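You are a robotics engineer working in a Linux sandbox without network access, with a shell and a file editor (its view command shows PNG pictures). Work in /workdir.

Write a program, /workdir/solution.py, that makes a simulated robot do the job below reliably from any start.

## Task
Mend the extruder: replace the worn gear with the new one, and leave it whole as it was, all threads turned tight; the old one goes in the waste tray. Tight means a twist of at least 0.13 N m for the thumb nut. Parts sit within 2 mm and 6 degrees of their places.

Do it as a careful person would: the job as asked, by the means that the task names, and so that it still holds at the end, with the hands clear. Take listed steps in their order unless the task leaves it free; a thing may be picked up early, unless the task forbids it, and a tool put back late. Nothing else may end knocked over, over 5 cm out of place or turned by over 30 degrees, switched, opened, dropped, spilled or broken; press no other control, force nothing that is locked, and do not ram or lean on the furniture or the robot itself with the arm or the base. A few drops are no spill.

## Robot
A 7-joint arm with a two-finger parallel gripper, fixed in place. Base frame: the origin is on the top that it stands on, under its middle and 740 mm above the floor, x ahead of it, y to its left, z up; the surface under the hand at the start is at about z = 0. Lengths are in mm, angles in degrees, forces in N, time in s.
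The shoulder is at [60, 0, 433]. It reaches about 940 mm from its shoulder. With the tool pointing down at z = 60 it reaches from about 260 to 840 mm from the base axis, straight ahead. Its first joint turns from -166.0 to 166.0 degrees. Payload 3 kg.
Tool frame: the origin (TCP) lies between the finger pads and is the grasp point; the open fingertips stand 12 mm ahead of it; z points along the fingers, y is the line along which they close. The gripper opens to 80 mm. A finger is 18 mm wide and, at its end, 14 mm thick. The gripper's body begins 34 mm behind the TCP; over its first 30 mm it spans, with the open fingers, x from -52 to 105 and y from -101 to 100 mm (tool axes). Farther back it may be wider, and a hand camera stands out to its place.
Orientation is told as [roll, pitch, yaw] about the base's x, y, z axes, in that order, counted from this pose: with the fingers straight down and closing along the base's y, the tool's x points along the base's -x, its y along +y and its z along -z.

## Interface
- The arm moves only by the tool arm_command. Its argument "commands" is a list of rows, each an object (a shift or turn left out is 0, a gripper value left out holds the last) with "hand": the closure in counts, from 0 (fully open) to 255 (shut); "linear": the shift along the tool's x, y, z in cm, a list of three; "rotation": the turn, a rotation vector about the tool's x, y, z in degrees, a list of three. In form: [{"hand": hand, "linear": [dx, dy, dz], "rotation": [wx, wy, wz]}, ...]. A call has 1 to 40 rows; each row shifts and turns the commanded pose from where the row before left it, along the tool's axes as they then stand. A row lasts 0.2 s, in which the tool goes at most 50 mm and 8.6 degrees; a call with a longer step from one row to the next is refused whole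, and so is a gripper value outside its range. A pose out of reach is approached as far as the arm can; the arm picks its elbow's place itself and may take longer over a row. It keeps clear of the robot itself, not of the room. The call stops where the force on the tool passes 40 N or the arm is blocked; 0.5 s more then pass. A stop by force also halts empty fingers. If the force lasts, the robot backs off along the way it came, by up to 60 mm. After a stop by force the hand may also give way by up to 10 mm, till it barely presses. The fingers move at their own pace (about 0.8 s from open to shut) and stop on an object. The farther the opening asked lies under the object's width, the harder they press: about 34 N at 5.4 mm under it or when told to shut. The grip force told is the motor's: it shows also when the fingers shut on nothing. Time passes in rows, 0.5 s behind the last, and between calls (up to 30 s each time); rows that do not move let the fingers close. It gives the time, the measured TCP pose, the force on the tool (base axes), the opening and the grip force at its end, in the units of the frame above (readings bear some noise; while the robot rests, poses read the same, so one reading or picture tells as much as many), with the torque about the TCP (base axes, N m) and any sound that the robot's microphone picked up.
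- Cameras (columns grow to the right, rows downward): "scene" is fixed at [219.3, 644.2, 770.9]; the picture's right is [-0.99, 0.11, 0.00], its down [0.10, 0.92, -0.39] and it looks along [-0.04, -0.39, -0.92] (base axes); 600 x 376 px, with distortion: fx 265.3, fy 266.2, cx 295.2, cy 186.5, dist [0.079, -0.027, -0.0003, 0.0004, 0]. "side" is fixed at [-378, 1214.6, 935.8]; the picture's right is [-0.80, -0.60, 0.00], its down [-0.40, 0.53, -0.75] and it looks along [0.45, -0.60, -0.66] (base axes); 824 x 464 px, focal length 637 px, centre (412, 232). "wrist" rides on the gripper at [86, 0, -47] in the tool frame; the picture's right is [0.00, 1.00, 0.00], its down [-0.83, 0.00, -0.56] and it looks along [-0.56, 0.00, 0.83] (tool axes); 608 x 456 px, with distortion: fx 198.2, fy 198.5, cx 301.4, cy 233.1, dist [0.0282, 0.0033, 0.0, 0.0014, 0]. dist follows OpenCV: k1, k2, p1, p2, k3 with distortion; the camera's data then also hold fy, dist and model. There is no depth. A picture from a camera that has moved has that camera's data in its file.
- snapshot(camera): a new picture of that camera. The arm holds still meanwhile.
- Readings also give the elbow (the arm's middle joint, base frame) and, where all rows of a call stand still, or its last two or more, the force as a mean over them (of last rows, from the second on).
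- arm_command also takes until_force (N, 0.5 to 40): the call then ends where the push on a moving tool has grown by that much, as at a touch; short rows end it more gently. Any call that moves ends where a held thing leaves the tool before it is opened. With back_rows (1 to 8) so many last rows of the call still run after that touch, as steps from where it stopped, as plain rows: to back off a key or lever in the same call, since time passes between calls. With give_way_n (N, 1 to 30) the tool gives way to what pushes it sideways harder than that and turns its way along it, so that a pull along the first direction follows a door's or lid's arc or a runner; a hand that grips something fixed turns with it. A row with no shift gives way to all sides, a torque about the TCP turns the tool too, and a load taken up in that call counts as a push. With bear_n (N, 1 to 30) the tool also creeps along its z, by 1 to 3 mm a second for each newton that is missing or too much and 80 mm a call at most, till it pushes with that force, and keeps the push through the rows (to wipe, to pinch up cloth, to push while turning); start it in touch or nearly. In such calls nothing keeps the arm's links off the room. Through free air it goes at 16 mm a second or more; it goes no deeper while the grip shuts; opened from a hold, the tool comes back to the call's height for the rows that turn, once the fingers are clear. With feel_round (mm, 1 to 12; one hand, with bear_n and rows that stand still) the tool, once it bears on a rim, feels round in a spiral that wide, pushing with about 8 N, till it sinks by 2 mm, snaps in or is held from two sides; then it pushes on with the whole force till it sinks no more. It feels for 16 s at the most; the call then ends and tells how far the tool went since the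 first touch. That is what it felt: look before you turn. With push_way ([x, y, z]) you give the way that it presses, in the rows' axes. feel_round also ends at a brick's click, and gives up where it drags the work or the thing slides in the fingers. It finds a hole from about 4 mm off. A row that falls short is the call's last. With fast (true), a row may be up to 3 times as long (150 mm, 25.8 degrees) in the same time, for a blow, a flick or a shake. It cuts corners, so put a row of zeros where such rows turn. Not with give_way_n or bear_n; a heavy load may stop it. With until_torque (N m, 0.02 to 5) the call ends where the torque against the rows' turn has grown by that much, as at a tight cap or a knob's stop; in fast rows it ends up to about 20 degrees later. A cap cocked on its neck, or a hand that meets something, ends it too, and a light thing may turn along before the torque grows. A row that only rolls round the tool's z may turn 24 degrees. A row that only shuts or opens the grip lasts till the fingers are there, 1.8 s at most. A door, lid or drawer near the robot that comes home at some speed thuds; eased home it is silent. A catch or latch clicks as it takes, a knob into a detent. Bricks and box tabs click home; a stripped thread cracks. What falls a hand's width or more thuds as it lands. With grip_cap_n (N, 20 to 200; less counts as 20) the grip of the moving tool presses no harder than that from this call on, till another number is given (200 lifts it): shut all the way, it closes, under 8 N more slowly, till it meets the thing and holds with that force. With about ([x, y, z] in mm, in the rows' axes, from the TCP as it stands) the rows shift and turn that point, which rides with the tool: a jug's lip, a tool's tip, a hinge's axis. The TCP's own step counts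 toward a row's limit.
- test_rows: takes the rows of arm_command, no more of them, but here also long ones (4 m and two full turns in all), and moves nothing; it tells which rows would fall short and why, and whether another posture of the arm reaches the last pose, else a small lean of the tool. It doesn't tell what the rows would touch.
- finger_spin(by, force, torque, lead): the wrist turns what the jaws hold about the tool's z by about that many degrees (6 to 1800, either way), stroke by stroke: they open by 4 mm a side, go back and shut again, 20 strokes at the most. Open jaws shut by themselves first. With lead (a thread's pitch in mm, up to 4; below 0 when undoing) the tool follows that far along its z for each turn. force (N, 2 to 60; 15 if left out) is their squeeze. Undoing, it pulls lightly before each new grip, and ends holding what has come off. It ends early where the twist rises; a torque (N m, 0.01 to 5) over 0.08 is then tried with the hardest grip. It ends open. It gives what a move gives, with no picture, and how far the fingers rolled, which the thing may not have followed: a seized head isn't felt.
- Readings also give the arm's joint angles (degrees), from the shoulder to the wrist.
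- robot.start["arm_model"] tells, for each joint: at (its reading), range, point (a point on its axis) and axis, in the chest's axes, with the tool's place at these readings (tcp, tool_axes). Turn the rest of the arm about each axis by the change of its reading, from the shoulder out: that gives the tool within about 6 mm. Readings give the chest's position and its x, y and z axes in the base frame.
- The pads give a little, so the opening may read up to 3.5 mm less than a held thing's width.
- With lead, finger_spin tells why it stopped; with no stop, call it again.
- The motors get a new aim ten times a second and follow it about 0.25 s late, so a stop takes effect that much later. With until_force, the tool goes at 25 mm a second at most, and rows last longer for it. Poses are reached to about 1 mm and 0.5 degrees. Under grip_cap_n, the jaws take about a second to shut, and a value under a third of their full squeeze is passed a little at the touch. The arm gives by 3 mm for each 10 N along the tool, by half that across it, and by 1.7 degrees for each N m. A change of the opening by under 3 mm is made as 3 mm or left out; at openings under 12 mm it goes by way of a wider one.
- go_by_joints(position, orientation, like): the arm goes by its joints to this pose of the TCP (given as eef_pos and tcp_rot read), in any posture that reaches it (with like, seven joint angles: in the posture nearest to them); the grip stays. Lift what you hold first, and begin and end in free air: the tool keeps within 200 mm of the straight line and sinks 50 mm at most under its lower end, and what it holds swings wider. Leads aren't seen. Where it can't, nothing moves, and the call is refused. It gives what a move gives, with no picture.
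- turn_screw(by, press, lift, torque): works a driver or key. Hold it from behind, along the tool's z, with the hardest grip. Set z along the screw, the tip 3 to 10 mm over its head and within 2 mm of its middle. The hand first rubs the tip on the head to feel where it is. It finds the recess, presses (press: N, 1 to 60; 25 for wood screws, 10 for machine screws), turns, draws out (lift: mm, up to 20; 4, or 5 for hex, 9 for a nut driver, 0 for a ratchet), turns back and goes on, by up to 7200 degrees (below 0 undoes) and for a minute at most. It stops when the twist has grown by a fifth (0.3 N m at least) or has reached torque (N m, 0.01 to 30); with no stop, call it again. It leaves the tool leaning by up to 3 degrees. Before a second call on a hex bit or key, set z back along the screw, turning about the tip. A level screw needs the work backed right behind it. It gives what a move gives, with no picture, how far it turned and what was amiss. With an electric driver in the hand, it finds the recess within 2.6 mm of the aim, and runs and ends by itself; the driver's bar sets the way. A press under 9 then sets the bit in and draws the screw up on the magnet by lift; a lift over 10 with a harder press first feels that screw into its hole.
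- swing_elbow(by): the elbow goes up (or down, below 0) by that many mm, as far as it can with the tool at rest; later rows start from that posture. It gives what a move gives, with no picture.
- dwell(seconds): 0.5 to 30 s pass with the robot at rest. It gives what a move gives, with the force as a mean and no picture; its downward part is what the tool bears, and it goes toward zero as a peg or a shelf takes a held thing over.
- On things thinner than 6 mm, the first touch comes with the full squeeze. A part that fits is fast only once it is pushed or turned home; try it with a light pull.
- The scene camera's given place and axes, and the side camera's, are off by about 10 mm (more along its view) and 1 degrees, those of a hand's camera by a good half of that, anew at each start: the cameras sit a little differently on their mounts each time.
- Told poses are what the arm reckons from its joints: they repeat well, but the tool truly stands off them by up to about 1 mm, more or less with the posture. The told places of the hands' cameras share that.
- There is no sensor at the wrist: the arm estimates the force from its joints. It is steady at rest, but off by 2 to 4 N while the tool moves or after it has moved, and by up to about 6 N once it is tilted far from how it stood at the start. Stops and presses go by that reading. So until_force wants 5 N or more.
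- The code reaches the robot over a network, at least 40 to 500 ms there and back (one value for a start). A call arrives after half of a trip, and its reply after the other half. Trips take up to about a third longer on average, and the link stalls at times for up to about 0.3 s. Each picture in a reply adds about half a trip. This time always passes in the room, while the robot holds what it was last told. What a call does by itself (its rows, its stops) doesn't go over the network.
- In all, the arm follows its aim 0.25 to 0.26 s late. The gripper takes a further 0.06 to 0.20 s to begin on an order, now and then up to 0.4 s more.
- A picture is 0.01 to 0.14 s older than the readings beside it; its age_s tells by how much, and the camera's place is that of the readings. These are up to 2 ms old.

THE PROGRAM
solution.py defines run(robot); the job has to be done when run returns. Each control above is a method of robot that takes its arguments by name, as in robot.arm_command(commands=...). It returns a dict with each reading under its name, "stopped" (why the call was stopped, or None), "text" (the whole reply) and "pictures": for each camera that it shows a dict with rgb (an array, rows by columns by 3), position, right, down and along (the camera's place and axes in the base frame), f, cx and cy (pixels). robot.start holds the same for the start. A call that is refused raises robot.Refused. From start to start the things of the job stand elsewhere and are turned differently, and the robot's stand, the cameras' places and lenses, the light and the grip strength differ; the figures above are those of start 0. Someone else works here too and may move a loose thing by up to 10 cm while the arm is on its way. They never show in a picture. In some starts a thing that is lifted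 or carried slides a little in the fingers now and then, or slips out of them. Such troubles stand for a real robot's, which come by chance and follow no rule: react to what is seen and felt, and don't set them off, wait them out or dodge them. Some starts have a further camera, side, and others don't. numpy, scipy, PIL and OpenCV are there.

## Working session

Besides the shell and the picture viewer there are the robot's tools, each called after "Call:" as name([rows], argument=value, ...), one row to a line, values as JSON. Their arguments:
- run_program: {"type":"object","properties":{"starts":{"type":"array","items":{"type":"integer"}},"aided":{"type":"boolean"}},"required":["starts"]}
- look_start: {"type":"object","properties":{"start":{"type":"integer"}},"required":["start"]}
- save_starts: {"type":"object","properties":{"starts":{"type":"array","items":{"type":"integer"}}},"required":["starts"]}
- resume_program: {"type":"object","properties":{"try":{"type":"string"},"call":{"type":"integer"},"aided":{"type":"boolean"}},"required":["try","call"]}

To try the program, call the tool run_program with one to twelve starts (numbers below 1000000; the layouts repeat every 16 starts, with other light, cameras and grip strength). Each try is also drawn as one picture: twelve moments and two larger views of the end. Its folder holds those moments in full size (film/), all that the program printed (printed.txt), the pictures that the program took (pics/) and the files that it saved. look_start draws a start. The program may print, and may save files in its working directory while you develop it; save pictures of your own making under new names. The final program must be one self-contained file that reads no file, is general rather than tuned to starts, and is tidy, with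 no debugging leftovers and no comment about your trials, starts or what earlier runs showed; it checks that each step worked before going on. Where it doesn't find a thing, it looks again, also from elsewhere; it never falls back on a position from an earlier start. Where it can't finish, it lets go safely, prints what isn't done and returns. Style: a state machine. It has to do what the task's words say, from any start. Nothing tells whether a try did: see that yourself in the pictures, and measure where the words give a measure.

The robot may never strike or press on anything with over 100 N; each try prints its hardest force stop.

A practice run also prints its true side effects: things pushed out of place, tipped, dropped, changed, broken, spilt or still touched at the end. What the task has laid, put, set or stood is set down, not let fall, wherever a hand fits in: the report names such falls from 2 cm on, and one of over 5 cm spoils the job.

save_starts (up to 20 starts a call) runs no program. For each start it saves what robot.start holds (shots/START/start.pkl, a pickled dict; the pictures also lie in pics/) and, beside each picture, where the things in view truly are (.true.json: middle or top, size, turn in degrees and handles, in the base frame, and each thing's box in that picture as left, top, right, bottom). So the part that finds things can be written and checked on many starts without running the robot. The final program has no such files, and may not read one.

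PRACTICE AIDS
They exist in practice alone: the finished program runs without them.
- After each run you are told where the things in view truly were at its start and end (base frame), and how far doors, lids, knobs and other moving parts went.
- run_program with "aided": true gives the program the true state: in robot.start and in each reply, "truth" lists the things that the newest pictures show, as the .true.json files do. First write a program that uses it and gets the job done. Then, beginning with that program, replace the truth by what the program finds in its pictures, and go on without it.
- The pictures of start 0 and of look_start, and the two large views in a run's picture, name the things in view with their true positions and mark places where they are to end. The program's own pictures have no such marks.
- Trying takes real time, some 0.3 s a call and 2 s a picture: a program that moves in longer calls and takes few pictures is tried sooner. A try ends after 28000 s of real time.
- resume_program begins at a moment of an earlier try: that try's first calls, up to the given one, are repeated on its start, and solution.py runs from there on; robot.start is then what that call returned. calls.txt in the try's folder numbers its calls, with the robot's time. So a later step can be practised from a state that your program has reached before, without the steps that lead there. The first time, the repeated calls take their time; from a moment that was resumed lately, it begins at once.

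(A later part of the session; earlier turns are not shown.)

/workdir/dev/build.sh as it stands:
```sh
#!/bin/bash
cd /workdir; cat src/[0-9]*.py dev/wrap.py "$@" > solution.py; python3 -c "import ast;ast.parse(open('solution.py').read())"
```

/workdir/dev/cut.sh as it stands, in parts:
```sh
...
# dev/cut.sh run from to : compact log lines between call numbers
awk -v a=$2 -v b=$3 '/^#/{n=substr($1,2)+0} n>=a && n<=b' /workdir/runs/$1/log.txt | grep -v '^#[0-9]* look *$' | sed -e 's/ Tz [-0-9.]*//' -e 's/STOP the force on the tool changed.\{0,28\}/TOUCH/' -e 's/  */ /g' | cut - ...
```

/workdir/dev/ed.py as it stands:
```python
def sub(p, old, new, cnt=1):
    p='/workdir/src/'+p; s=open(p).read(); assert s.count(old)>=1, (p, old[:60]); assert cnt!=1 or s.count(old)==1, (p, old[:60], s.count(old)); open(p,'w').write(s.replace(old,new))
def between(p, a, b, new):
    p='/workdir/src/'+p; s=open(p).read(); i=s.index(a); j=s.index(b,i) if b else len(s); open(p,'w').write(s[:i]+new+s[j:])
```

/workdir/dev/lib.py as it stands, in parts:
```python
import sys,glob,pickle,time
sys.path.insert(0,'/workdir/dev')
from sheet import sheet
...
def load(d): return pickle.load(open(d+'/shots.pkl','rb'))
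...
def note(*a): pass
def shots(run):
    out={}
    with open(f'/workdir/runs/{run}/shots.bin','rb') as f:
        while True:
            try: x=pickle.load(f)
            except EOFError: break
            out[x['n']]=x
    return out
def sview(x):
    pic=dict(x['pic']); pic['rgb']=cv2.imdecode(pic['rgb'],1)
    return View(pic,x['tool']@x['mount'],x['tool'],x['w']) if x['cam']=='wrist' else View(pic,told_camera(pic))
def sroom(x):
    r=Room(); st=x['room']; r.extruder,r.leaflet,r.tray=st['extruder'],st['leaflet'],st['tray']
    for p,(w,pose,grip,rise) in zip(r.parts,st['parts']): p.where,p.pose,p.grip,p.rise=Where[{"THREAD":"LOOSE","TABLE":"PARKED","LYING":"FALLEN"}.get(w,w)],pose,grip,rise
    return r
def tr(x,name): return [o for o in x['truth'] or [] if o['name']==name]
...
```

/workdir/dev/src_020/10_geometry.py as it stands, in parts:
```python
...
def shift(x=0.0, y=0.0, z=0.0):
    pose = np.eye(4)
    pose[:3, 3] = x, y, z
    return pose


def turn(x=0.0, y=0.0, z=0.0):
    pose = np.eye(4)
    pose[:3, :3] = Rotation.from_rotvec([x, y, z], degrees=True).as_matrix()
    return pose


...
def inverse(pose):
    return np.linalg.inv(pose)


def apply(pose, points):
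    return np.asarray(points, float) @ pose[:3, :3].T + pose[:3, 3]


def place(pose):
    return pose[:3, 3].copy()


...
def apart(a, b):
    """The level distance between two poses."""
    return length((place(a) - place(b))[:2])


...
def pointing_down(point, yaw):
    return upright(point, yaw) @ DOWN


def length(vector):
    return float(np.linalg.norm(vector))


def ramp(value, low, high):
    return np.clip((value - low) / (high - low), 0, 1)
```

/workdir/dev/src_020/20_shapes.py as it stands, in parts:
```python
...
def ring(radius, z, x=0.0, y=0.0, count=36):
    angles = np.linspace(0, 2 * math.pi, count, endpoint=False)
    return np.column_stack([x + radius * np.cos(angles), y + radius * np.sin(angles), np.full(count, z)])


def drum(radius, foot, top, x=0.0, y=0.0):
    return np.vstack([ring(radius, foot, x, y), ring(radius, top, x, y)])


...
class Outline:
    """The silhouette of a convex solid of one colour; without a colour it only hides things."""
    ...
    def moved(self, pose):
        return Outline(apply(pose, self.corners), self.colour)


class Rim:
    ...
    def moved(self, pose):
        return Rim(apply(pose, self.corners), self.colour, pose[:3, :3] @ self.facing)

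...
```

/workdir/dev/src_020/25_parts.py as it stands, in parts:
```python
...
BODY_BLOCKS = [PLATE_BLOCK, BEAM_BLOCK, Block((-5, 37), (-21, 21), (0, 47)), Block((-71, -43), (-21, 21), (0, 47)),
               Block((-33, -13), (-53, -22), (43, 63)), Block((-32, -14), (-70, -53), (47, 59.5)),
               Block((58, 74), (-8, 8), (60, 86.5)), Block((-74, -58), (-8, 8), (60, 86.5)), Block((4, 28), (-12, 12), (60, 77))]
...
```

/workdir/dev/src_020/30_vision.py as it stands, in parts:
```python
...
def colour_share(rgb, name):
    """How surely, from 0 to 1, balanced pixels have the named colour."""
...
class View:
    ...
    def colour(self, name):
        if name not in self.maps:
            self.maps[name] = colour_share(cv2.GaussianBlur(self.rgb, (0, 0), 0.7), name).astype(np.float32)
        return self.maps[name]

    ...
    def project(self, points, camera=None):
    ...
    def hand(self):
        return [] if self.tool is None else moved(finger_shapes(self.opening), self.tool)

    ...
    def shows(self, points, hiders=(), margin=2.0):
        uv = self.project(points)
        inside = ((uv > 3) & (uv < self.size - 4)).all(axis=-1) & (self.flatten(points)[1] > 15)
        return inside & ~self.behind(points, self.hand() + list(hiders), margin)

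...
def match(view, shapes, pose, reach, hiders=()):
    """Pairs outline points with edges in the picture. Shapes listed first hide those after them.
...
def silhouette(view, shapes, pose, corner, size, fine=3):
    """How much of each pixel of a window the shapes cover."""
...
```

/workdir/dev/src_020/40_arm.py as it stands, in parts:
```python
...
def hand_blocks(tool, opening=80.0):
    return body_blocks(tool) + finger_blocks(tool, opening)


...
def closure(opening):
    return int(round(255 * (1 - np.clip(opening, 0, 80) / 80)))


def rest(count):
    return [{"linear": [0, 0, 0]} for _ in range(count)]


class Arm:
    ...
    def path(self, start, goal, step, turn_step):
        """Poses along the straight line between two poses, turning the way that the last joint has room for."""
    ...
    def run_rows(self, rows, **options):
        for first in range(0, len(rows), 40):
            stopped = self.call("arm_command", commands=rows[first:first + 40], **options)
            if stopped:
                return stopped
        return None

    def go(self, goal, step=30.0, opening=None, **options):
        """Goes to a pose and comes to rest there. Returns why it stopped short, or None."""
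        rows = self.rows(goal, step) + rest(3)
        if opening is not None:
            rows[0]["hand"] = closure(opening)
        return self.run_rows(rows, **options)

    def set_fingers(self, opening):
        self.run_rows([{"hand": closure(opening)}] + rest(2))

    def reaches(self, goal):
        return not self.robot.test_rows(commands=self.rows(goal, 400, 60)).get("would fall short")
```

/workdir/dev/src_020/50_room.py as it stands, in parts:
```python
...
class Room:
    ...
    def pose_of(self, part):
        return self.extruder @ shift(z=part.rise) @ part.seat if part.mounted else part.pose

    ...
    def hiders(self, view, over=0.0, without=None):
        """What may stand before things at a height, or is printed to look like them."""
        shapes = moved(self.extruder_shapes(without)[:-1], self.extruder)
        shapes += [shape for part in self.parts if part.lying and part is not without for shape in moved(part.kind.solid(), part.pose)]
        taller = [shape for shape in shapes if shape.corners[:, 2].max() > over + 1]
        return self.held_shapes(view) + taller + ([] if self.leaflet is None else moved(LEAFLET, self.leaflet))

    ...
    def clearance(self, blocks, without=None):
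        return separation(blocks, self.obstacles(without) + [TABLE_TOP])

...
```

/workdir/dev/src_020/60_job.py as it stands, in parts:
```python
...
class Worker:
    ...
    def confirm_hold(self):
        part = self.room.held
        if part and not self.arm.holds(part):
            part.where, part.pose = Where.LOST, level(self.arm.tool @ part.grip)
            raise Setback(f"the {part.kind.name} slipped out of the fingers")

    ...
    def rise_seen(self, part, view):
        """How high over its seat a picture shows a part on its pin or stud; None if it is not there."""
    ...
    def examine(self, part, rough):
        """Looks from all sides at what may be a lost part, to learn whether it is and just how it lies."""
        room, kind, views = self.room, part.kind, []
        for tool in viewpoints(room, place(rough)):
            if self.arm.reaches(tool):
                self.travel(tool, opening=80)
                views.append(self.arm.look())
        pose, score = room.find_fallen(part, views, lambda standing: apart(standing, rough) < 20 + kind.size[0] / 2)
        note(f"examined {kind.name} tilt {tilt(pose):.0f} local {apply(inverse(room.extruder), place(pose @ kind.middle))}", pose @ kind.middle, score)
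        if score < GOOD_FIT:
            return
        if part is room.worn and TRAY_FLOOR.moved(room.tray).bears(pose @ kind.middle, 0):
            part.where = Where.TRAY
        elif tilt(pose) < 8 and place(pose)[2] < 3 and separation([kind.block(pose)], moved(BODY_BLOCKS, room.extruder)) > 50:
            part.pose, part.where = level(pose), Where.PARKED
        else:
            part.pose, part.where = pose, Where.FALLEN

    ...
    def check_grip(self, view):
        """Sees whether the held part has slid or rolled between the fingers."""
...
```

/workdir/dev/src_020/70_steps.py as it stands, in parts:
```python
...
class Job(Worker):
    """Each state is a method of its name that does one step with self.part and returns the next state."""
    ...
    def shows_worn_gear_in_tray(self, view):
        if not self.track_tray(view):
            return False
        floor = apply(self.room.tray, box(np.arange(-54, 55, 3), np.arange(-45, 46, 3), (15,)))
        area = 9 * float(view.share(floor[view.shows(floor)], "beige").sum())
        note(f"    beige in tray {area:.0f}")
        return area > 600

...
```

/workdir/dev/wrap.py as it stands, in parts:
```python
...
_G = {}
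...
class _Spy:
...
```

```bash
cd /workdir; cat > dev/hook.py <<'E'

# ---- dev only: open the fingers on the way now and then, to practise the recovery
TUMBLE = 0.6
def run(robot):
    job = _G['job'] = Job(_Spy(robot)); arm, room = job.arm, job.room
    rng = np.random.default_rng(int(abs(robot.start['pictures']['scene']['position'][0]) * 100) + SEED)
    todo = {part: int(rng.integers(2)) if part not in (room.worn, room.new) else 0 for part in room.parts}
    real = job.move
    def move(goal, **options):
        part = room.held
        if part in todo and not part.regrip and apart(arm.tool, goal) > 60:
            todo[part] -= 1
            if todo[part] < 0:
                del todo[part]
                opening = closure(part.waist.width + 10)
                if rng.random() < TUMBLE and part is not room.cover:
                    spot = room.extruder @ shift(rng.uniform(-120, 120), rng.uniform(-150, -100))
                    tool = pointing_down((*place(spot)[:2], rng.uniform(150, 170)), job.work_yaw + rng.choice([0, -60, -90]))
                    tool = tool @ turn(y=rng.uniform(40, 62))
                    if arm.reaches(tool) and room.clearance(hand_blocks(tool)) > 10:
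                        arm.go(shift(z=60) @ tool); arm.go(tool)
                    arm.run_rows([{"hand": opening}] + rest(5))
                else:
                    rows = arm.rows(goal, 30); k = int(rng.integers(len(rows)))
                    rows[k]['hand'] = opening
                    arm.run_rows(rows[:k + 3] + rest(5))
                arm.set_fingers(0)
                note(f'DROP {part.kind.name} at {apply(inverse(room.extruder), place(arm.tool))}')
                job.confirm_hold()
        real(goal, **options)
    job.move = move
    real_examine = job.examine
    def examine(part, rough):
        real_examine(part, rough)
        for o in arm.reply.get('truth') or []:
            if o['name'] == part.kind.name and length(np.array(o['centre'][:2]) - place(rough)[:2]) < 90:
                note(f"      true tilt {o.get('tilt')} local {apply(inverse(room.extruder), o['centre'])} -> {part.where.name}")
    job.examine = examine
    try: job.run()
    except Exception:
        traceback.print_exc(file=_log); print(traceback.format_exc()[-600:])
SEED = 0
E
python3 - <<'E'
import sys; sys.path.insert(0,'/workdir/dev')
from ed import *
sub('60_job.py',"moved(BODY_BLOCKS, room.extruder)) > 50:","moved(BODY_BLOCKS, room.extruder)) > 15:")
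E
cat > dev/st.sh <<'E'
#!/bin/bash
# the recovery story of a run
grep -e '^DROP' -e '^!!' -e 'examined' -e 'true tilt' -e 'stance lean [1-9]' -e 'GIVE_UP' -e 'Error' -e 'grip .*lean \[ *-\?[0-9.]* *-\?\([1-9][0-9]\|[3-9]\)' /workdir/runs/$1/log.txt -n | sed -e 's/  */ /g' | cut -c1-${2:-130}
E
bash dev/build.sh dev/hook.py
```

```text
(no output)
```

Call:
run_program(starts=[1,2,5], aided=true)

```text
start 1: the program ran to its end; ended at 2233 s after 967 calls; force stops 0; side effects: none; picture: runs/021_start1/film.png
truly, at the start (base frame, mm): new gear middle [306.0, 122.0, 11.0], turned 108.0 degrees; gear cover middle [501.0, 170.0, 91.0], turned -135.0 degrees; thumb nut middle [548.0, 217.0, 102.0], turned -135.0 degrees; thumb nut middle [455.0, 124.0, 102.0], turned -135.0 degrees; feed knob middle [490.0, 159.0, 105.0], turned -135.0 degrees; worn gear middle [514.0, 183.0, 75.0], turned -128.0 degrees; scrap top [699.0, 326.0, 4.0], turned -135.0 degrees; geared extruder middle [498.0, 174.0, 53.0], turned -135.0 degrees
truly, at the end (base frame, mm): new gear middle [240.0, 176.0, 11.0], turned 63.0 degrees; gear cover middle [518.0, 463.0, 5.0], turned -135.0 degrees; thumb nut middle [306.0, 252.0, 7.0], turned 44.0 degrees; thumb nut middle [420.0, 365.0, 7.0], turned 44.0 degrees; feed knob middle [376.0, 294.0, 9.0], turned -135.0 degrees; worn gear middle [701.0, 327.0, 15.0], turned 74.0 degrees; scrap top [699.0, 326.0, 4.0], turned -135.0 degrees; geared extruder middle [497.0, 174.0, 53.0], turned -135.0 degrees
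PARK: the feed knob slipped out of the fingers
DISCARD: the worn gear slipped out of the fingers
SEEK: the worn gear was not found
SEEK: the worn gear was not found
LINE_UP: the new gear slipped out of the fingers
PICK_UP: the fingers did not close on the new gear
PICK_UP: the fingers did not close on the new gear
PICK_UP: the fingers did not close on the new gear
PICK_UP: the fingers did not close on the new gear
SEEK: the new gear was not found
SEEK: the new gear was not found
SEEK: the new gear was not found
PICK_UP: the fingers did not close on the new gear
PICK_UP: the fingers did not close on the new gear
Not done: the feed knob is not fitted.
Not done: the thumb nut is not fitted.
Not done: the thumb nut is not fitted.
Not done: the gear cover is not fitted.
Not done: the new gear is not fitted.

start 2: the program ran to its end; ended at 1367 s after 403 calls; force stops 0; side effects: none; picture: runs/021_start2/film.png
truly, at the start (base frame, mm): new gear middle [-1.0, 390.0, 11.0], turned 79.0 degrees; gear cover middle [184.0, 525.0, 91.0], turned -90.0 degrees; thumb nut middle [184.0, 591.0, 102.0], turned -90.0 degrees; thumb nut middle [184.0, 459.0, 102.0], turned -90.0 degrees; feed knob middle [184.0, 509.0, 105.0], turned -90.0 degrees; worn gear middle [184.0, 543.0, 75.0], turned -83.0 degrees; scrap top [214.0, 775.0, 4.0], turned -90.0 degrees; geared extruder middle [179.0, 525.0, 53.0], turned -90.0 degrees; leaflet middle [385.0, 415.0, 133.0], turned -87.0 degrees
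truly, at the end (base frame, mm): new gear middle [183.0, 543.0, 75.0], turned 68.0 degrees; gear cover middle [184.0, 525.0, 91.0], turned -90.0 degrees; thumb nut middle [143.0, 589.0, 19.0], turned 93.0 degrees; thumb nut middle [184.0, 458.0, 102.0], turned -33.0 degrees; feed knob middle [-11.0, 526.0, 9.0], turned -90.0 degrees; worn gear middle [207.0, 750.0, 15.0], turned 148.0 degrees; scrap top [214.0, 775.0, 4.0], turned -90.0 degrees; geared extruder middle [178.0, 524.0, 53.0], turned -90.0 degrees; waste tray middle [214.0, 775.0, 13.0], turned -90.0 degrees; leaflet middle [385.0, 415.0, 133.0], turned -87.0 degrees
PARK: the thumb nut slipped out of the fingers
DISCARD: the worn gear slipped out of the fingers
LINE_UP: the new gear slipped out of the fingers
LINE_UP: the gear cover slipped out of the fingers
LINE_UP: the thumb nut slipped out of the fingers
PICK_UP: there is no room for the hand at the thumb nut
PICK_UP: there is no room for the hand at the thumb nut
PICK_UP: there is no room for the hand at the thumb nut
PICK_UP: there is no room for the hand at the thumb nut
PICK_UP: there is no room for the hand at the thumb nut
PICK_UP: there is no room for the hand at the thumb nut
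Not done: the feed knob is not fitted.
Not done: the thumb nut is not fitted.

start 5: the program ran to its end; ended at 1153 s after 388 calls; force stops 0; side effects: ex worn was dropped, not set down; picture: runs/021_start5/film.png
truly, at the start (base frame, mm): new gear middle [285.0, 88.0, 11.0], turned 94.0 degrees; gear cover middle [466.0, 206.0, 91.0], turned -135.0 degrees; thumb nut middle [513.0, 252.0, 102.0], turned -135.0 degrees; thumb nut middle [419.0, 159.0, 102.0], turned -135.0 degrees; feed knob middle [455.0, 194.0, 105.0], turned -135.0 degrees; worn gear middle [479.0, 219.0, 75.0], turned -128.0 degrees; scrap top [664.0, 361.0, 4.0], turned -135.0 degrees; geared extruder middle [462.0, 209.0, 53.0], turned -135.0 degrees; leaflet middle [704.0, 62.0, 133.0], turned -136.0 degrees; waste tray middle [664.0, 361.0, 13.0], turned -135.0 degrees
truly, at the end (base frame, mm): new gear middle [285.0, 88.0, 11.0], turned 94.0 degrees; gear cover middle [440.0, 457.0, 5.0], turned -135.0 degrees; thumb nut middle [468.0, 347.0, 7.0], turned 71.0 degrees; thumb nut middle [330.0, 345.0, 7.0], turned -58.0 degrees; feed knob middle [256.0, 411.0, 9.0], turned 165.0 degrees; worn gear middle [430.0, 278.0, 24.0], turned 142.0 degrees; scrap top [664.0, 361.0, 4.0], turned -135.0 degrees; geared extruder middle [462.0, 210.0, 53.0], turned -135.0 degrees; waste tray middle [664.0, 361.0, 13.0], turned -135.0 degrees; leaflet middle [704.0, 62.0, 133.0], turned -136.0 degrees
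PARK: the feed knob slipped out of the fingers
PARK: the thumb nut slipped out of the fingers
PICK_UP: the fingers did not close on the thumb nut
PARK: the thumb nut slipped out of the fingers
DISCARD: the worn gear slipped out of the fingers
PICK_UP: there is no room for the hand at the worn gear
PICK_UP: there is no room for the hand at the worn gear
PICK_UP: there is no room for the hand at the worn gear
PICK_UP: there is no room for the hand at the worn gear
PICK_UP: there is no room for the hand at the worn gear
PICK_UP: there is no room for the hand at the worn gear
Not done: the feed knob is not fitted.
Not done: the thumb nut is not fitted.
Not done: the thumb nut is not fitted.
Not done: the gear cover is not fitted.
Not done: the worn gear is not in the waste tray.
Not done: the new gear is not fitted.
```

```bash
cd /workdir; for s in 1 2 5; do echo "--- $s"; bash dev/st.sh 021_start$s | awk '!/no room/ || !s[$2 $3 $4 $5]++' | head -48; done
```

```text
--- 1
43: examined new gear tilt 0 local [ 172.66 -104.45 11.1 ] [305.53 121.94 11. ] 86.1 0.91
44: true tilt 0 local [ 172.28 -104.16 11.1 ] -> PARKED
65:DROP feed knob at [ 0.06 -195.08 149.36]
66:!! the feed knob slipped out of the fingers
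92: examined feed knob tilt 0 local [ 1.4 -176.03 8.06] [376.22 293.98 8.2 ] 125.4 0.99
93: true tilt 0 local [ 1.54 -176.2 8.86] -> PARKED
187: grip gear cover [ 0.03 0. 14.05] lean [-0.5 0. ] yaw 179.5 1
225:DROP worn gear at [-219.77 27.14 149.56]
226:!! the worn gear slipped out of the fingers
264: examined worn gear tilt 0 local [ 474.23 -235.29 10.95] [ 0. 0. 11.] -0.0 0.0
265: true tilt 0 local [-156.19 12.71 10.95] -> LOST
293:!! the worn gear was not found
347: examined worn gear tilt 0 local [-156.62 13.49 11.13] [621.24 272.07 11. ] 107.0 0.41
348: true tilt 0 local [-156.42 11.95 11.13] -> LOST
377: examined worn gear tilt 0 local [-156.79 13.39 10.77] [621.69 272.42 11. ] 78.8 0.36
378: true tilt 0 local [-156.01 11.78 10.77] -> LOST
379:!! the worn gear was not found
413: examined worn gear tilt 0 local [-155.52 15.08 10.78] [621.56 270.16 11. ] 156.5 0.43
414: true tilt 0 local [-156.44 11.98 10.78] -> LOST
460: examined worn gear tilt 0 local [-157.82 13.73 10.88] [621.95 272.41 11. ] 41.7 0.51
461: true tilt 0 local [-156.86 11.93 10.88] -> PARKED
493: examined worn gear tilt 0 local [-148.46 -50.79 10.88] [569.61 311.28 11. ] 106.6 0.63
494: true tilt 0 local [-148.54 -51.73 10.88] -> FALLEN
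502: grip worn gear [-0.42 0. 24.1 ] lean [-0.3 -0. ] yaw -104.7 1
535: examined worn gear tilt 0 local [ -0.96 -269.8 10.88] [310.32 361.17 11. ] 71.1 0.73
536: true tilt 0 local [ -0.61 -269.91 10.88] -> PARKED
587:DROP new gear at [ -84.58 -117.3 156.98]
588:!! the new gear slipped out of the fingers
614: examined new gear tilt 180 local [ -18.59 -233.89 10.58] [348.22 348.34 10.7 ] -28.3 0.89
615: true tilt 180 local [ -18.2 -233.8 10.88] -> FALLEN
625:!! the fingers did not close on the new gear
652: examined new gear tilt 180 local [ -18.31 -233.93 10.58] [347.98 348.17 10.7 ] -31.8 0.9
653: true tilt 180 local [ -18.2 -233.8 10.88] -> FALLEN
663:!! the fingers did not close on the new gear
690: examined new gear tilt 180 local [ -18.57 -234.03 10.58] [348.1 348.43 10.7 ] -23.8 0.9
691: true tilt 180 local [ -18.2 -233.8 10.88] -> FALLEN
701:!! the fingers did not close on the new gear
728: examined new gear tilt 180 local [ -18.45 -233.89 10.58] [348.11 348.25 10.7 ] -24.0 0.9
729: true tilt 180 local [ -18.2 -233.8 10.88] -> FALLEN
739:!! the fingers did not close on the new gear
766: examined new gear tilt 180 local [ -18.48 -234.04 10.58] [348.03 348.38 10.7 ] -21.8 0.9
767: true tilt 180 local [ -18.2 -233.8 10.88] -> FALLEN
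777: grip new gear [ 7.54 0. -2.17] lean [-138.39 -85.28] yaw -56.9 1
785: stance lean 51 part 102 z 20.1
815: examined new gear tilt 180 local [ 178.03 -235.98 10.58] [208.06 210.43 10.7 ] -42.1 0.89
816: true tilt 180 local [ 177.66 -236.43 10.88] -> FALLEN
826: grip new gear [ 8.33 0. -2.91] lean [ -75.39 -135.74] yaw 152.4 1
836: stance lean 50 part 103 z 19.1
--- 2
40: examined new gear tilt 0 local [ 135.2 -184.93 11. ] [ -0.8 389.69 11. ] 38.8 0.88
41: true tilt 0 local [ 134.89 -185.13 11. ] -> PARKED
107:DROP thumb nut at [ 29.38 -120.11 168.71]
108:!! the thumb nut slipped out of the fingers
134: examined thumb nut tilt 1 local [ 30.16 -223.45 7.72] [-39.04 494.62 7.4 ] 23.5 0.85
135: true tilt 0 local [ 29.78 -223.41 7.31] -> PARKED
159: grip thumb nut [ 0.02 0. 13.7 ] lean [-0.3 0.1] yaw 59.1 1
229:DROP worn gear at [ 80.37 -137.09 155.63]
230:!! the worn gear slipped out of the fingers
256: examined worn gear tilt 0 local [ 94.72 -259.04 10.93] [-75.33 429.79 11. ] 170.2 0.8
257: true tilt 0 local [ 94.5 -259.71 10.93] -> PARKED
305:DROP new gear at [ 138.5 -184.07 149.93]
306:!! the new gear slipped out of the fingers
332: examined new gear tilt 0 local [ 137.67 -183.74 10.93] [ 0.03 386.93 11. ] 33.0 0.88
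333: true tilt 0 local [ 137.6 -183.77 10.93] -> PARKED
345: grip new gear [-0.05 0. 25.2 ] lean [ 0.3 -0.1] yaw -60.0 1
389:DROP gear cover at [-48.59 -81.57 151.08]
390:!! the gear cover slipped out of the fingers
416: examined gear cover tilt 0 local [-109.1 -122.37 4.28] [ 61.14 633.86 4.5 ] -90.0 0.83
417: true tilt 0 local [-109.24 -122.51 4.78] -> PARKED
466: examined gear cover tilt 0 local [ 180.67 -196.19 4.28] [-12.39 344.02 4.5 ] -90.0 0.82
467: true tilt 0 local [ 180.69 -196.8 4.78] -> PARKED
479: grip gear cover [-0.04 0. 14.5 ] lean [ 0.4 -0. ] yaw 179.9 1
579: grip thumb nut [ 0.8 0. 13.4] lean [-0.4 0.3] yaw 59.9 1
585:DROP thumb nut at [-67.32 0.16 149.81]
586:!! the thumb nut slipped out of the fingers
612: examined thumb nut tilt 90 local [-65.12 -38.8 18.5 ] [145.04 589.32 18.79] 96.5 0.69
613: true tilt 90 local [-64.8 -40.84 18.71] -> FALLEN
616:!! there is no room for the hand at the thumb nut
637:== GIVE_UP thumb nut
--- 5
44: examined new gear tilt 0 local [211.33 -45.44 11.33] [285.27 87.78 11. ] 133.2 0.92
45: true tilt 0 local [211.36 -45.78 11.33] -> PARKED
69:DROP feed knob at [ -91.42 -125.04 160.33]
70:!! the feed knob slipped out of the fingers
96: examined feed knob tilt 0 local [ 2.13 -293.59 7.93] [256.55 410.84 8.2 ] 149.5 1.0
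97: true tilt 0 local [ 2.41 -294.09 8.73] -> PARKED
134:DROP thumb nut at [-115.26 -109.27 164.26]
135:!! the thumb nut slipped out of the fingers
161: examined thumb nut tilt 180 local [ -99.4 -259.47 6.56] [352.26 459.26 6.6 ] -45.0 0.97
162: true tilt 180 local [ -99.03 -259.47 6.96] -> FALLEN
172: grip thumb nut [0.74 0. 2.52] lean [163.54 -45.67] yaw -106.3 1
180: stance lean 47 part 109 z 16.3
210: examined thumb nut tilt 90 local [ -3.7 -198.97 10.66] [327.5 348.78 10.7 ] 139.6 0.87
211: true tilt 90 local [ -4.92 -199.48 10.96] -> FALLEN
221: grip thumb nut [-3.05 0. 9.89] lean [ 0.21 -66. ] yaw -90.0 1
229: stance lean 47 part 19 z 16.3
259: examined thumb nut tilt 180 local [ -6.88 -192.63 6.56] [334.23 346.55 6.6 ] -26.7 0.95
260: true tilt 180 local [ -7.03 -193.11 6.96] -> FALLEN
270:!! the fingers did not close on the thumb nut
297: examined thumb nut tilt 180 local [ -6.86 -192.72 6.56] [334.16 346.6 6.6 ] -52.1 0.98
298: true tilt 180 local [ -7.03 -193.11 6.96] -> FALLEN
308: grip thumb nut [1.19 0. 2.2 ] lean [-175.76 0.53] yaw -90.1 1
316: stance lean 47 part 109 z 16.3
346: examined thumb nut tilt 90 local [ -5.39 -192.95 10.66] [332.96 345.72 10.7 ] -44.9 0.86
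347: true tilt 90 local [ -5.62 -193.12 10.96] -> FALLEN
357: grip thumb nut [-3.79 0. 9.82] lean [ -0.1 -65.8] yaw -89.8 1
365: stance lean 47 part 19 z 16.3
391: examined thumb nut tilt 4 local [ -3.26 -194.24 7.94] [330.54 345.13 7.98] 168.2 0.82
392: true tilt 0 local [ -2.79 -194.53 6.96] -> PARKED
425:DROP thumb nut at [ -75.75 -132.73 149.46]
426:!! the thumb nut slipped out of the fingers
452: examined thumb nut tilt 2 local [ -73.2 -117.11 7.51] [434.27 340.37 7.65] 117.9 0.81
453: true tilt 0 local [ -73.45 -117.75 6.86] -> PARKED
494: grip worn gear [-0.55 0. 24.72] lean [-0.3 -0. ] yaw -172.5 1
506:DROP worn gear at [ -80.54 -106.29 157.93]
507:!! the worn gear slipped out of the fingers
533: examined worn gear tilt 113 local [-26.84 -75.55 23.91] [431.25 278.31 23.99] -109.8 0.79
534: true tilt 112 local [-25.74 -76.22 23.93] -> FALLEN
537:!! there is no room for the hand at the worn gear
559:== GIVE_UP worn gear
```

```bash
cd /workdir; sed -n '225,265p;460,500p' runs/021_start1/log.txt | grep -v -e 'test {}' -e '    track' | sed -e 's/ Tz [-0-9.]*//' -e 's/STOP the force on the tool changed.\{0,28\}/TOUCH/' -e 's/  */ /g' | cut -c1-150 | grep -v ' arm .* w 80' | head -60
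```

```text
DROP worn gear at [-219.77 27.14 149.56]
!! the worn gear slipped out of the fingers
== RECOVER worn gear
#148 arm 3 t608 p 675.2 307.9 149.6 r 0.0 -0.2 45.5 F 0.9 -1.5 1.2 w 34.0 0.1 
== CHOOSE worn gear
== SEEK worn gear
#149 look 
 glimpse [0. 0. 0.] -0.0 0.0
#150 arm 15 t612 p 466.5 206.8 201.4 r -0.1 0.3 -44.7 F 1.0 0.4 -0.1 w 34.0 0.0 
#151 look 
 glimpse [0. 0. 0.] -0.0 0.0
#152 arm 26 t619 p 479.6 191.4 199.1 r -0.2 0.1 135.0 F 1.0 -0.4 -0.9 w 34.0 0.0 
#153 look 
 glimpse [0. 0. 0.] -0.0 0.0
#154 arm 15 t623 p 381.1 290.9 219.8 r 0.0 0.2 45.3 F 2.6 -1.6 -0.4 w 34.0 0.0 
#155 look 
 glimpse [601.62 271.97 25.5 ] -66.4 0.7
#156 test {'every row is in reach': ''}
#159 look 
#160 test {'every row is in reach': ''}
#164 look 
#165 test {'every row is in reach': ''}
#169 look 
#170 test {'every row is in reach': ''}
#174 look 
 examined worn gear tilt 0 local [ 474.23 -235.29 10.95] [ 0. 0. 11.] -0.0 0.0
 true tilt 0 local [-156.19 12.71 10.95] -> LOST
 examined worn gear tilt 0 local [-157.82 13.73 10.88] [621.95 272.41 11. ] 41.7 0.51
 true tilt 0 local [-156.86 11.93 10.88] -> PARKED
== CHOOSE worn gear
== PICK_UP worn gear
#307 test {'every row is in reach': ''}
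#309 arm 20 t927 p 622.7 272.0 150.4 r 0.0 -0.4 71.8 F 1.3 -1.3 0.1 w 47.0 0.0 
#310 arm 6 15 t932 p 621.3 272.1 69.5 r 0.1 0.2 71.7 F 0.6 -1.4 1.6 w 47.0 0.1 worn[(569,312,11,-128,0)]
#311 look 
 spot worn gear [569.21 310.82 0. ] 80.8 0.63
== SEEK worn gear
#312 look 
 glimpse [569.04 310.92 0. ] 50.5 0.73
#313 test {'every row is in reach': ''}
#314 arm 6 t935 p 621.6 272.2 149.7 r 0.1 0.2 71.7 F 0.8 -0.4 -1.0 w 47.0 0.0 
#317 look 
#318 test {'every row is in reach': ''}
#322 look 
#323 test {'every row is in reach': ''}
#327 look 
#328 test {'every row is in reach': ''}
#332 look 
 examined worn gear tilt 0 local [-148.46 -50.79 10.88] [569.61 311.28 11. ] 106.6 0.63
 true tilt 0 local [-148.54 -51.73 10.88] -> FALLEN
== CHOOSE worn gear
== PICK_UP worn gear
#333 test {'every row is in reach': ''}
#334 arm 4 15 t976 p 569.5 311.2 69.4 r -0.2 0.0 -148.4 F 1.1 0.2 1.0 w 47.0 0.0 
#335 arm 11 10 t979 p 569.3 310.9 29.9 r -0.1 0.0 -148.4 F 0.9 0.5 0.2 w 47.0 0.1 
#336 arm 5 10 t981 p 569.9 311.6 24.1 r 0.3 0.0 -148.7 F 1.5 -0.4 0.4 w 47.0 0.0 
```

```bash
cd /workdir/dev; cat sheet.py; cat > t31.py <<'E'
from lib import *
S=shots('021_start1'); ims=[]
for n in (159,164,169,174):
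    x=S[n]; v=sview(x); c=np.array(tr(x,'worn gear')[0]['centre'])
    uv=v.project(c).astype(int); h=70
    im=np.clip(v.rgb[...,::-1]*170,0,255).astype(np.uint8); m=(np.dstack([v.colour('beige')]*3)*255).astype(np.uint8)
    for a in (im,m):
        a=cv2.copyMakeBorder(a,h,h,h,h,0)[uv[1]:uv[1]+2*h,uv[0]:uv[0]+2*h]; ims.append(cv2.resize(a,None,fx=1.6,fy=1.6))
    print(n, v.rgb[uv[1]-3:uv[1]+3,uv[0]+8:uv[0]+12].mean((0,1)), v.rgb[uv[1]+40,uv[0]+40])
cv2.imwrite('../v/a.png',np.vstack([np.hstack(ims[0::2]),np.hstack(ims[1::2])]))
E
python3 t31.py
```

```text
import sys,cv2,numpy as np
def sheet(ims,cols,name,scale=1.0,labels=None):
    h=max(i.shape[0] for i in ims); w=max(i.shape[1] for i in ims)
    out=[]
    for k,i in enumerate(ims):
        c=np.zeros((h,w,3),np.uint8); c[:i.shape[0],:i.shape[1]]=i
        c=cv2.resize(c,None,fx=scale,fy=scale,interpolation=cv2.INTER_CUBIC if scale>1 else cv2.INTER_AREA)
        cv2.putText(c,str(labels[k] if labels else k),(4,16),0,0.5,(255,0,255),1); out.append(c)
    while len(out)%cols: out.append(np.zeros_like(out[0]))
    cv2.imwrite(name,np.vstack([np.hstack(out[k:k+cols]) for k in range(0,len(out),cols)]))
if __name__=='__main__':
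    fs=sys.argv[4:]
    sheet([cv2.imread(f) for f in fs],int(sys.argv[2]),sys.argv[1],float(sys.argv[3]),[f.split('/')[-1][:-4] for f in fs])
159 [0.89 0.85 0.67] [0.32 0.29 0.25]
164 [0.7  0.64 0.49] [0.8  0.13 0.11]
169 [0.93 0.89 0.76] [1.09 1.1  1.12]
174 [0.89 0.84 0.68] [0.29 0.28 0.27]
```

View /workdir/v/a.png

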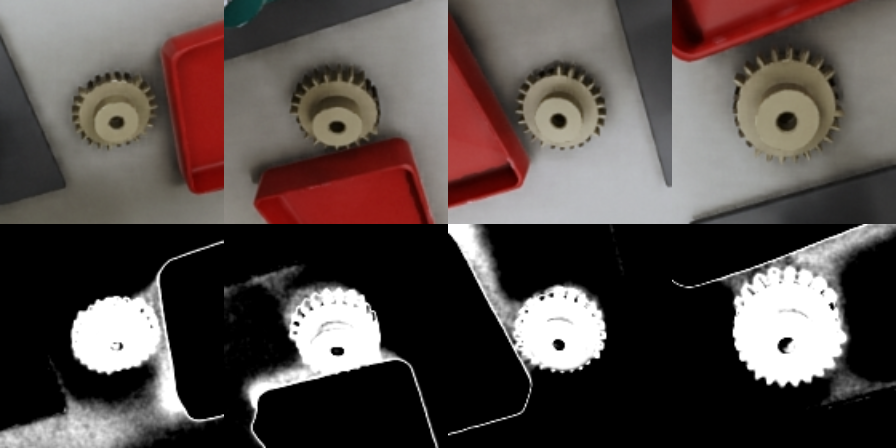

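```bash
cd /workdir/dev; cat > t32.py <<'E'
from lib import *
import os
data=[]
for run in sorted(os.listdir('../runs')):
    if run[:3] not in ('016','017','019','020','021'): continue
    try: S=shots(run)
    except Exception: continue
    P=[];N=[];k=0
    for n,x in S.items():
        t=tr(x,'worn gear')
        if not t or x['cam']!='wrist' or t[0].get('tilt',0)>2 or t[0]['centre'][2]>20: continue
        k+=1
        if k%3: continue
        v=sview(x); r=sroom(x)
        pose=shift(*t[0]['centre'])@shift(z=-11)
        if not v.shows(apply(pose,ring(26,5)),r.hiders(v,without=r.worn)).all(): continue
        inner=silhouette(v,[Outline(drum(18,3,11)),Outline(drum(10,11,20))],pose,(0,0),v.size,1)>0.5
        hole=silhouette(v,[Outline(ring(6,22))],pose,(0,0),v.size,1)>0.5
        outer=silhouette(v,[Outline(drum(30,0,24))],pose,(0,0),v.size,1)>0.5
        near=silhouette(v,[Outline(drum(120,0,24))],pose,(0,0),v.size,1)>0.5
        hid=silhouette(v,v.hand()+r.hiders(v,without=r.worn),np.eye(4),(0,0),v.size,1)>0.5
        rgb=cv2.GaussianBlur(v.rgb,(0,0),0.7)
        if r.tray is not None and apart(pose,r.tray)>60: P.append(rgb[inner&~hole])
        N.append(rgb[near&~outer&~hid][::5])
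    if P: data.append((run,np.vstack(P),np.vstack(N)))
    elif N: data.append((run,np.zeros((0,3)),np.vstack(N)))
pickle.dump(data,open('beige.pkl','wb'))
for run,P,N in data:
    f=lambda A:((A[:,2]+.03)/(A[:,1]+.03),(A[:,1]+.03)/(A[:,0]+.03))
    N=N[(colour_share(N,'beige')>0.3)]
    print(run,len(P),'b/g',len(P) and np.percentile(f(P)[0],[2,50,90,98]),'g/r',len(P) and np.percentile(f(P)[1],[2,50,98]),'| neg',len(N),len(N) and np.percentile(f(N)[0],[5,25,50]),len(N) and np.percentile(f(N)[1],[5,50,95]))
E
python3 t32.py
```

```text
017_start4 0 b/g 0 g/r 0 | neg 69 [0.96 0.98 1.  ] [0.8  0.87 0.92]
017_start8 0 b/g 0 g/r 0 | neg 66 [0.95 0.96 0.98] [0.79 0.84 0.92]
017_start9 0 b/g 0 g/r 0 | neg 134 [0.93 0.93 0.95] [0.8  0.9  0.95]
019_start1 2183 b/g [0.68 0.8  0.87 0.88] g/r [0.87 0.93 0.97] | neg 996 [0.91 0.91 0.92] [0.94 0.96 0.97]
020_start0 0 b/g 0 g/r 0 | neg 197 [0.89 0.93 0.94] [0.8  0.89 0.94]
020_start3 0 b/g 0 g/r 0 | neg 352 [0.91 0.93 0.95] [0.8  0.89 0.95]
020_start6 0 b/g 0 g/r 0 | neg 93 [0.94 0.95 0.96] [0.8  0.88 0.93]
020_start9 0 b/g 0 g/r 0 | neg 239 [0.93 0.94 0.96] [0.8  0.88 0.94]
021_start1 19490 b/g [0.67 0.81 0.88 0.92] g/r [0.85 0.93 0.98] | neg 17433 [0.89 0.9  0.91] [0.86 0.94 0.96]
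021_start2 3087 b/g [0.71 0.85 0.9  0.92] g/r [0.87 0.95 0.98] | neg 710 [0.9  0.92 0.94] [0.8  0.92 0.95]
```

```bash
cd /workdir/dev; cat > t33.py <<'E'
from lib import *
data=pickle.load(open('beige.pkl','rb'))
P=np.vstack([d[1] for d in data])+.03; N=np.vstack([d[2] for d in data])+.03
N=N[(N[:,1]/N[:,0]>0.8)]
for lo,hi in ((.1,.3),(.3,.45),(.45,.6),(.6,.75),(.75,.9),(.9,1.05),(1.05,1.2),(1.2,2)):
    p=P[(P[:,0]>lo)&(P[:,0]<=hi)]; n=N[(N[:,0]>lo)&(N[:,0]<=hi)]
    print(lo,hi,len(p),'b/g',len(p) and np.percentile(p[:,2]/p[:,1],[2,50,90,98]),'b/r',len(p) and np.percentile(p[:,2]/p[:,0],[50,90,98]),'| neg',len(n),np.percentile(n[:,2]/n[:,1],[.2,2,10]),np.percentile(n[:,2]/n[:,0],[.2,2,10]))
E
python3 t33.py
```

```text
0.1 0.3 143 b/g [0.57 0.67 0.72 0.76] b/r [0.58 0.64 0.68] | neg 17148 [0.86 0.9  0.94] [0.74 0.83 0.92]
0.3 0.45 1574 b/g [0.64 0.7  0.73 0.75] b/r [0.61 0.64 0.67] | neg 12315 [0.87 0.89 0.91] [0.75 0.79 0.84]
0.45 0.6 2674 b/g [0.68 0.73 0.77 0.79] b/r [0.64 0.69 0.73] | neg 12370 [0.88 0.89 0.9 ] [0.75 0.81 0.84]
0.6 0.75 4556 b/g [0.71 0.76 0.8  0.83] b/r [0.69 0.75 0.77] | neg 32515 [0.87 0.89 0.91] [0.78 0.83 0.86]
0.75 0.9 6164 b/g [0.76 0.81 0.85 0.87] b/r [0.75 0.8  0.83] | neg 62068 [0.91 0.94 0.95] [0.81 0.9  0.92]
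0.9 1.05 6866 b/g [0.81 0.85 0.88 0.89] b/r [0.81 0.85 0.86] | neg 110316 [0.95 0.96 0.97] [0.82 0.94 0.96]
1.05 1.2 2434 b/g [0.86 0.9  0.91 0.92] b/r [0.88 0.9  0.9 ] | neg 73092 [0.98 0.99 1.  ] [0.84 0.99 1.  ]
1.2 2 349 b/g [0.91 0.93 0.93 0.93] b/r [0.91 0.92 0.92] | neg 3687 [1.   1.01 1.02] [0.84 0.97 1.03]
```

```bash
cd /workdir/dev; cat > t34.py <<'E'
from lib import *
import lib,os,re
out=[]
def nn(tag,pose=None,score=None): out.append(score if pose is not None else float(tag.split()[-1]))
lib.note=nn
for run in sorted(os.listdir('../runs')):
    if run[:3] not in ('018','020','021') and run not in ('017_start4','017_start8','017_start9'): continue
    S=shots(run); res=[]; n=0
    for line in open(f'../runs/{run}/log.txt'):
        m=re.match(r'#(\d+) look',line)
        if m: n=int(m[1]); continue
        k=[k for k in ('on axis worn','held worn','beige in') if k in line]
        if not k: continue
        x=S[n]; v=sview(x); w=Job.__new__(Job); w.room=sroom(x); out.clear()
        if k[0]=='on axis worn': w.rise_seen(w.room.worn,v)
        elif k[0]=='held worn': w.check_grip(v)
        else: w.shows_worn_gear_in_tray(v)
        res.append(f"{k[0][:2]} {line.split()[-1]}>{out[-1]:.2f}")
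    print(run,*res,sep=' | ')
E
python3 - <<'E'
from ed import *
between('30_vision.py','        glare = 0.06','    top = np.maximum','''        glare = 0.185 * np.minimum(r, 1.15)
        return ramp(b / g - glare, 0.76, 0.71) * ramp(b / r, 0.45, 0.55) * ramp(g / r, 0.76, 0.85) * ramp(r, 0.12, 0.25)
''')
E
python3 t34.py
```

```text
017_start4 | on 0.73>0.00 | be 1531>1522.00 | be 1517>1504.00
017_start8 | on 0.75>0.65 | be 1385>1344.00 | be 1465>1467.00
017_start9 | on 0.72>0.61 | be 1457>1462.00
018_start16 | on 0.69>0.65 | be 1504>1491.00 | be 1517>1531.00
018_start17 | on 0.73>0.63 | be 1526>1525.00 | be 1538>1539.00
018_start18 | on 0.72>0.69 | be 1499>1501.00 | be 1532>1533.00
018_start19 | on 0.74>0.65 | be 1558>1540.00 | be 1544>1561.00
018_start21 | on 0.72>0.64 | be 1479>1474.00 | be 1496>1502.00
018_start23 | on 0.74>0.66 | be 1527>1517.00
020_start0 | on 0.69>0.71 | he 0.59>0.56 | be 1416>1431.00 | be 1445>1466.00
020_start3 | on 0.73>0.70 | he 0.69>0.73 | be 1482>1482.00 | be 1518>1522.00
020_start6 | on 0.72>0.00 | he 0.72>0.58 | be 1544>1533.00 | be 1461>1473.00
020_start9 | on 0.74>0.00 | he 0.47>0.21 | be 1453>1444.00 | be 1505>1503.00
021_start1 | on 0.71>0.69 | he 0.67>0.69 | be 1478>1490.00
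021_start2 | on 0.69>0.00 | he 0.62>0.40 | be 1514>1497.00
021_start5 | on 0.73>0.67
```

```bash
cd /workdir/dev; cat > t35.py <<'E'
from lib import *
import re
ims=[]
for run,key in (('017_start4','on axis worn'),('020_start6','on axis worn'),('020_start9','on axis worn'),('020_start9','held worn')):
    S=shots(run)
    for line in open(f'../runs/{run}/log.txt'):
        m=re.match(r'#(\d+) look',line)
        if m: n=int(m[1])
        if key in line: break
    x=S[n]; v=sview(x); r=sroom(x); c=place(r.pose_of(r.worn) if r.worn.mounted else v.tool@r.worn.grip)+[0,0,11]
    uv=v.project(c).astype(int); h=70
    im=np.clip(v.rgb[...,::-1]*170,0,255).astype(np.uint8); m=(np.dstack([v.colour('beige')]*3)*255).astype(np.uint8)
    for a in (im,m):
        a=cv2.copyMakeBorder(a,h,h,h,h,0)[uv[1]:uv[1]+2*h,uv[0]:uv[0]+2*h]; ims.append(cv2.resize(a,None,fx=1.6,fy=1.6))
    print(n, v.rgb[uv[1]-1:uv[1]+1,uv[0]+12:uv[0]+14].mean((0,1)), v.rgb[uv[1]-12,uv[0]], cv2.imdecode(x['pic']['rgb'],1)[uv[1]-12,uv[0]])
cv2.imwrite('../v/a.png',np.vstack([np.hstack(ims[0::2]),np.hstack(ims[1::2])]))
E
python3 t35.py
```

```text
119 [0.89 0.84 0.71] [0.36 0.31 0.22] [53 46 32]
124 [0.89 0.82 0.69] [0.32 0.28 0.18] [54 44 28]
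161 [0.8  0.74 0.6 ] [0.28 0.24 0.18] [47 39 28]
170 [0.43 0.38 0.27] [0.27 0.24 0.18] [46 39 28]
```

View /workdir/v/a.png

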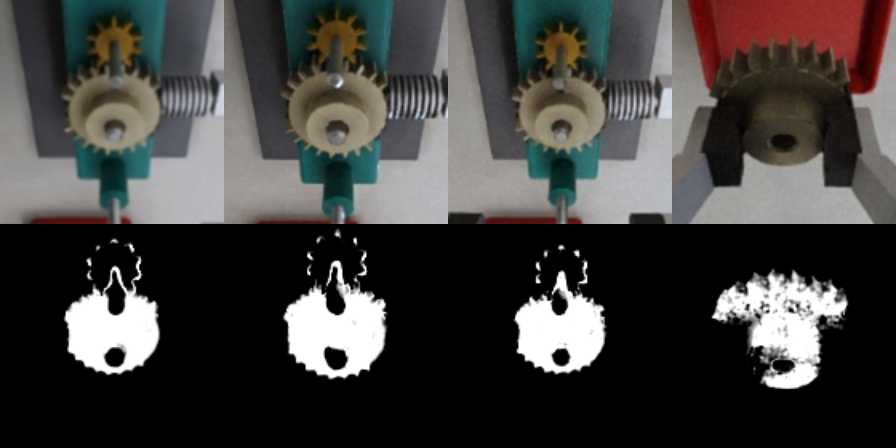

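```bash
cd /workdir/dev; sed -i "s/if k\[0\]=='on axis worn': w.rise_seen/if k[0]=='on axis worn': w.track_extruder(v); w.rise_seen/" t34.py
python3 - <<'E'
from ed import *
between('30_vision.py','        glare = 0.185','    top = np.maximum','''        glare = 0.185 * np.clip(r, 0.5, 1.15)
        return ramp(b / g - glare, 0.77, 0.72) * ramp(b / r, 0.48, 0.58) * ramp(g / r, 0.76, 0.85) * ramp(r, 0.12, 0.25)
''')
E
python3 t34.py | cut -c1-60
```

```text
017_start4 | on 0.73>0.67 | be 1531>1530.00 | be 1517>1514.0
017_start8 | on 0.75>0.69 | be 1385>1363.00 | be 1465>1477.0
017_start9 | on 0.72>0.67 | be 1457>1461.00
018_start16 | on 0.69>0.68 | be 1504>1503.00 | be 1517>1537.
018_start17 | on 0.73>0.68 | be 1526>1530.00 | be 1538>1541.
018_start18 | on 0.72>0.71 | be 1499>1496.00 | be 1532>1535.
018_start19 | on 0.74>0.69 | be 1558>1553.00 | be 1544>1562.
018_start21 | on 0.72>0.68 | be 1479>1480.00 | be 1496>1503.
018_start23 | on 0.74>0.69 | be 1527>1519.00
020_start0 | on 0.69>0.72 | he 0.59>0.61 | be 1416>1421.00 |
020_start3 | on 0.73>0.72 | he 0.69>0.73 | be 1482>1480.00 |
020_start6 | on 0.72>0.65 | he 0.72>0.71 | be 1544>1542.00 |
020_start9 | on 0.74>0.69 | he 0.47>0.44 | be 1453>1449.00 |
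021_start1 | on 0.71>0.70 | he 0.67>0.70 | be 1478>1486.00
021_start2 | on 0.69>0.66 | he 0.62>0.59 | be 1514>1512.00
021_start5 | on 0.73>0.71
```

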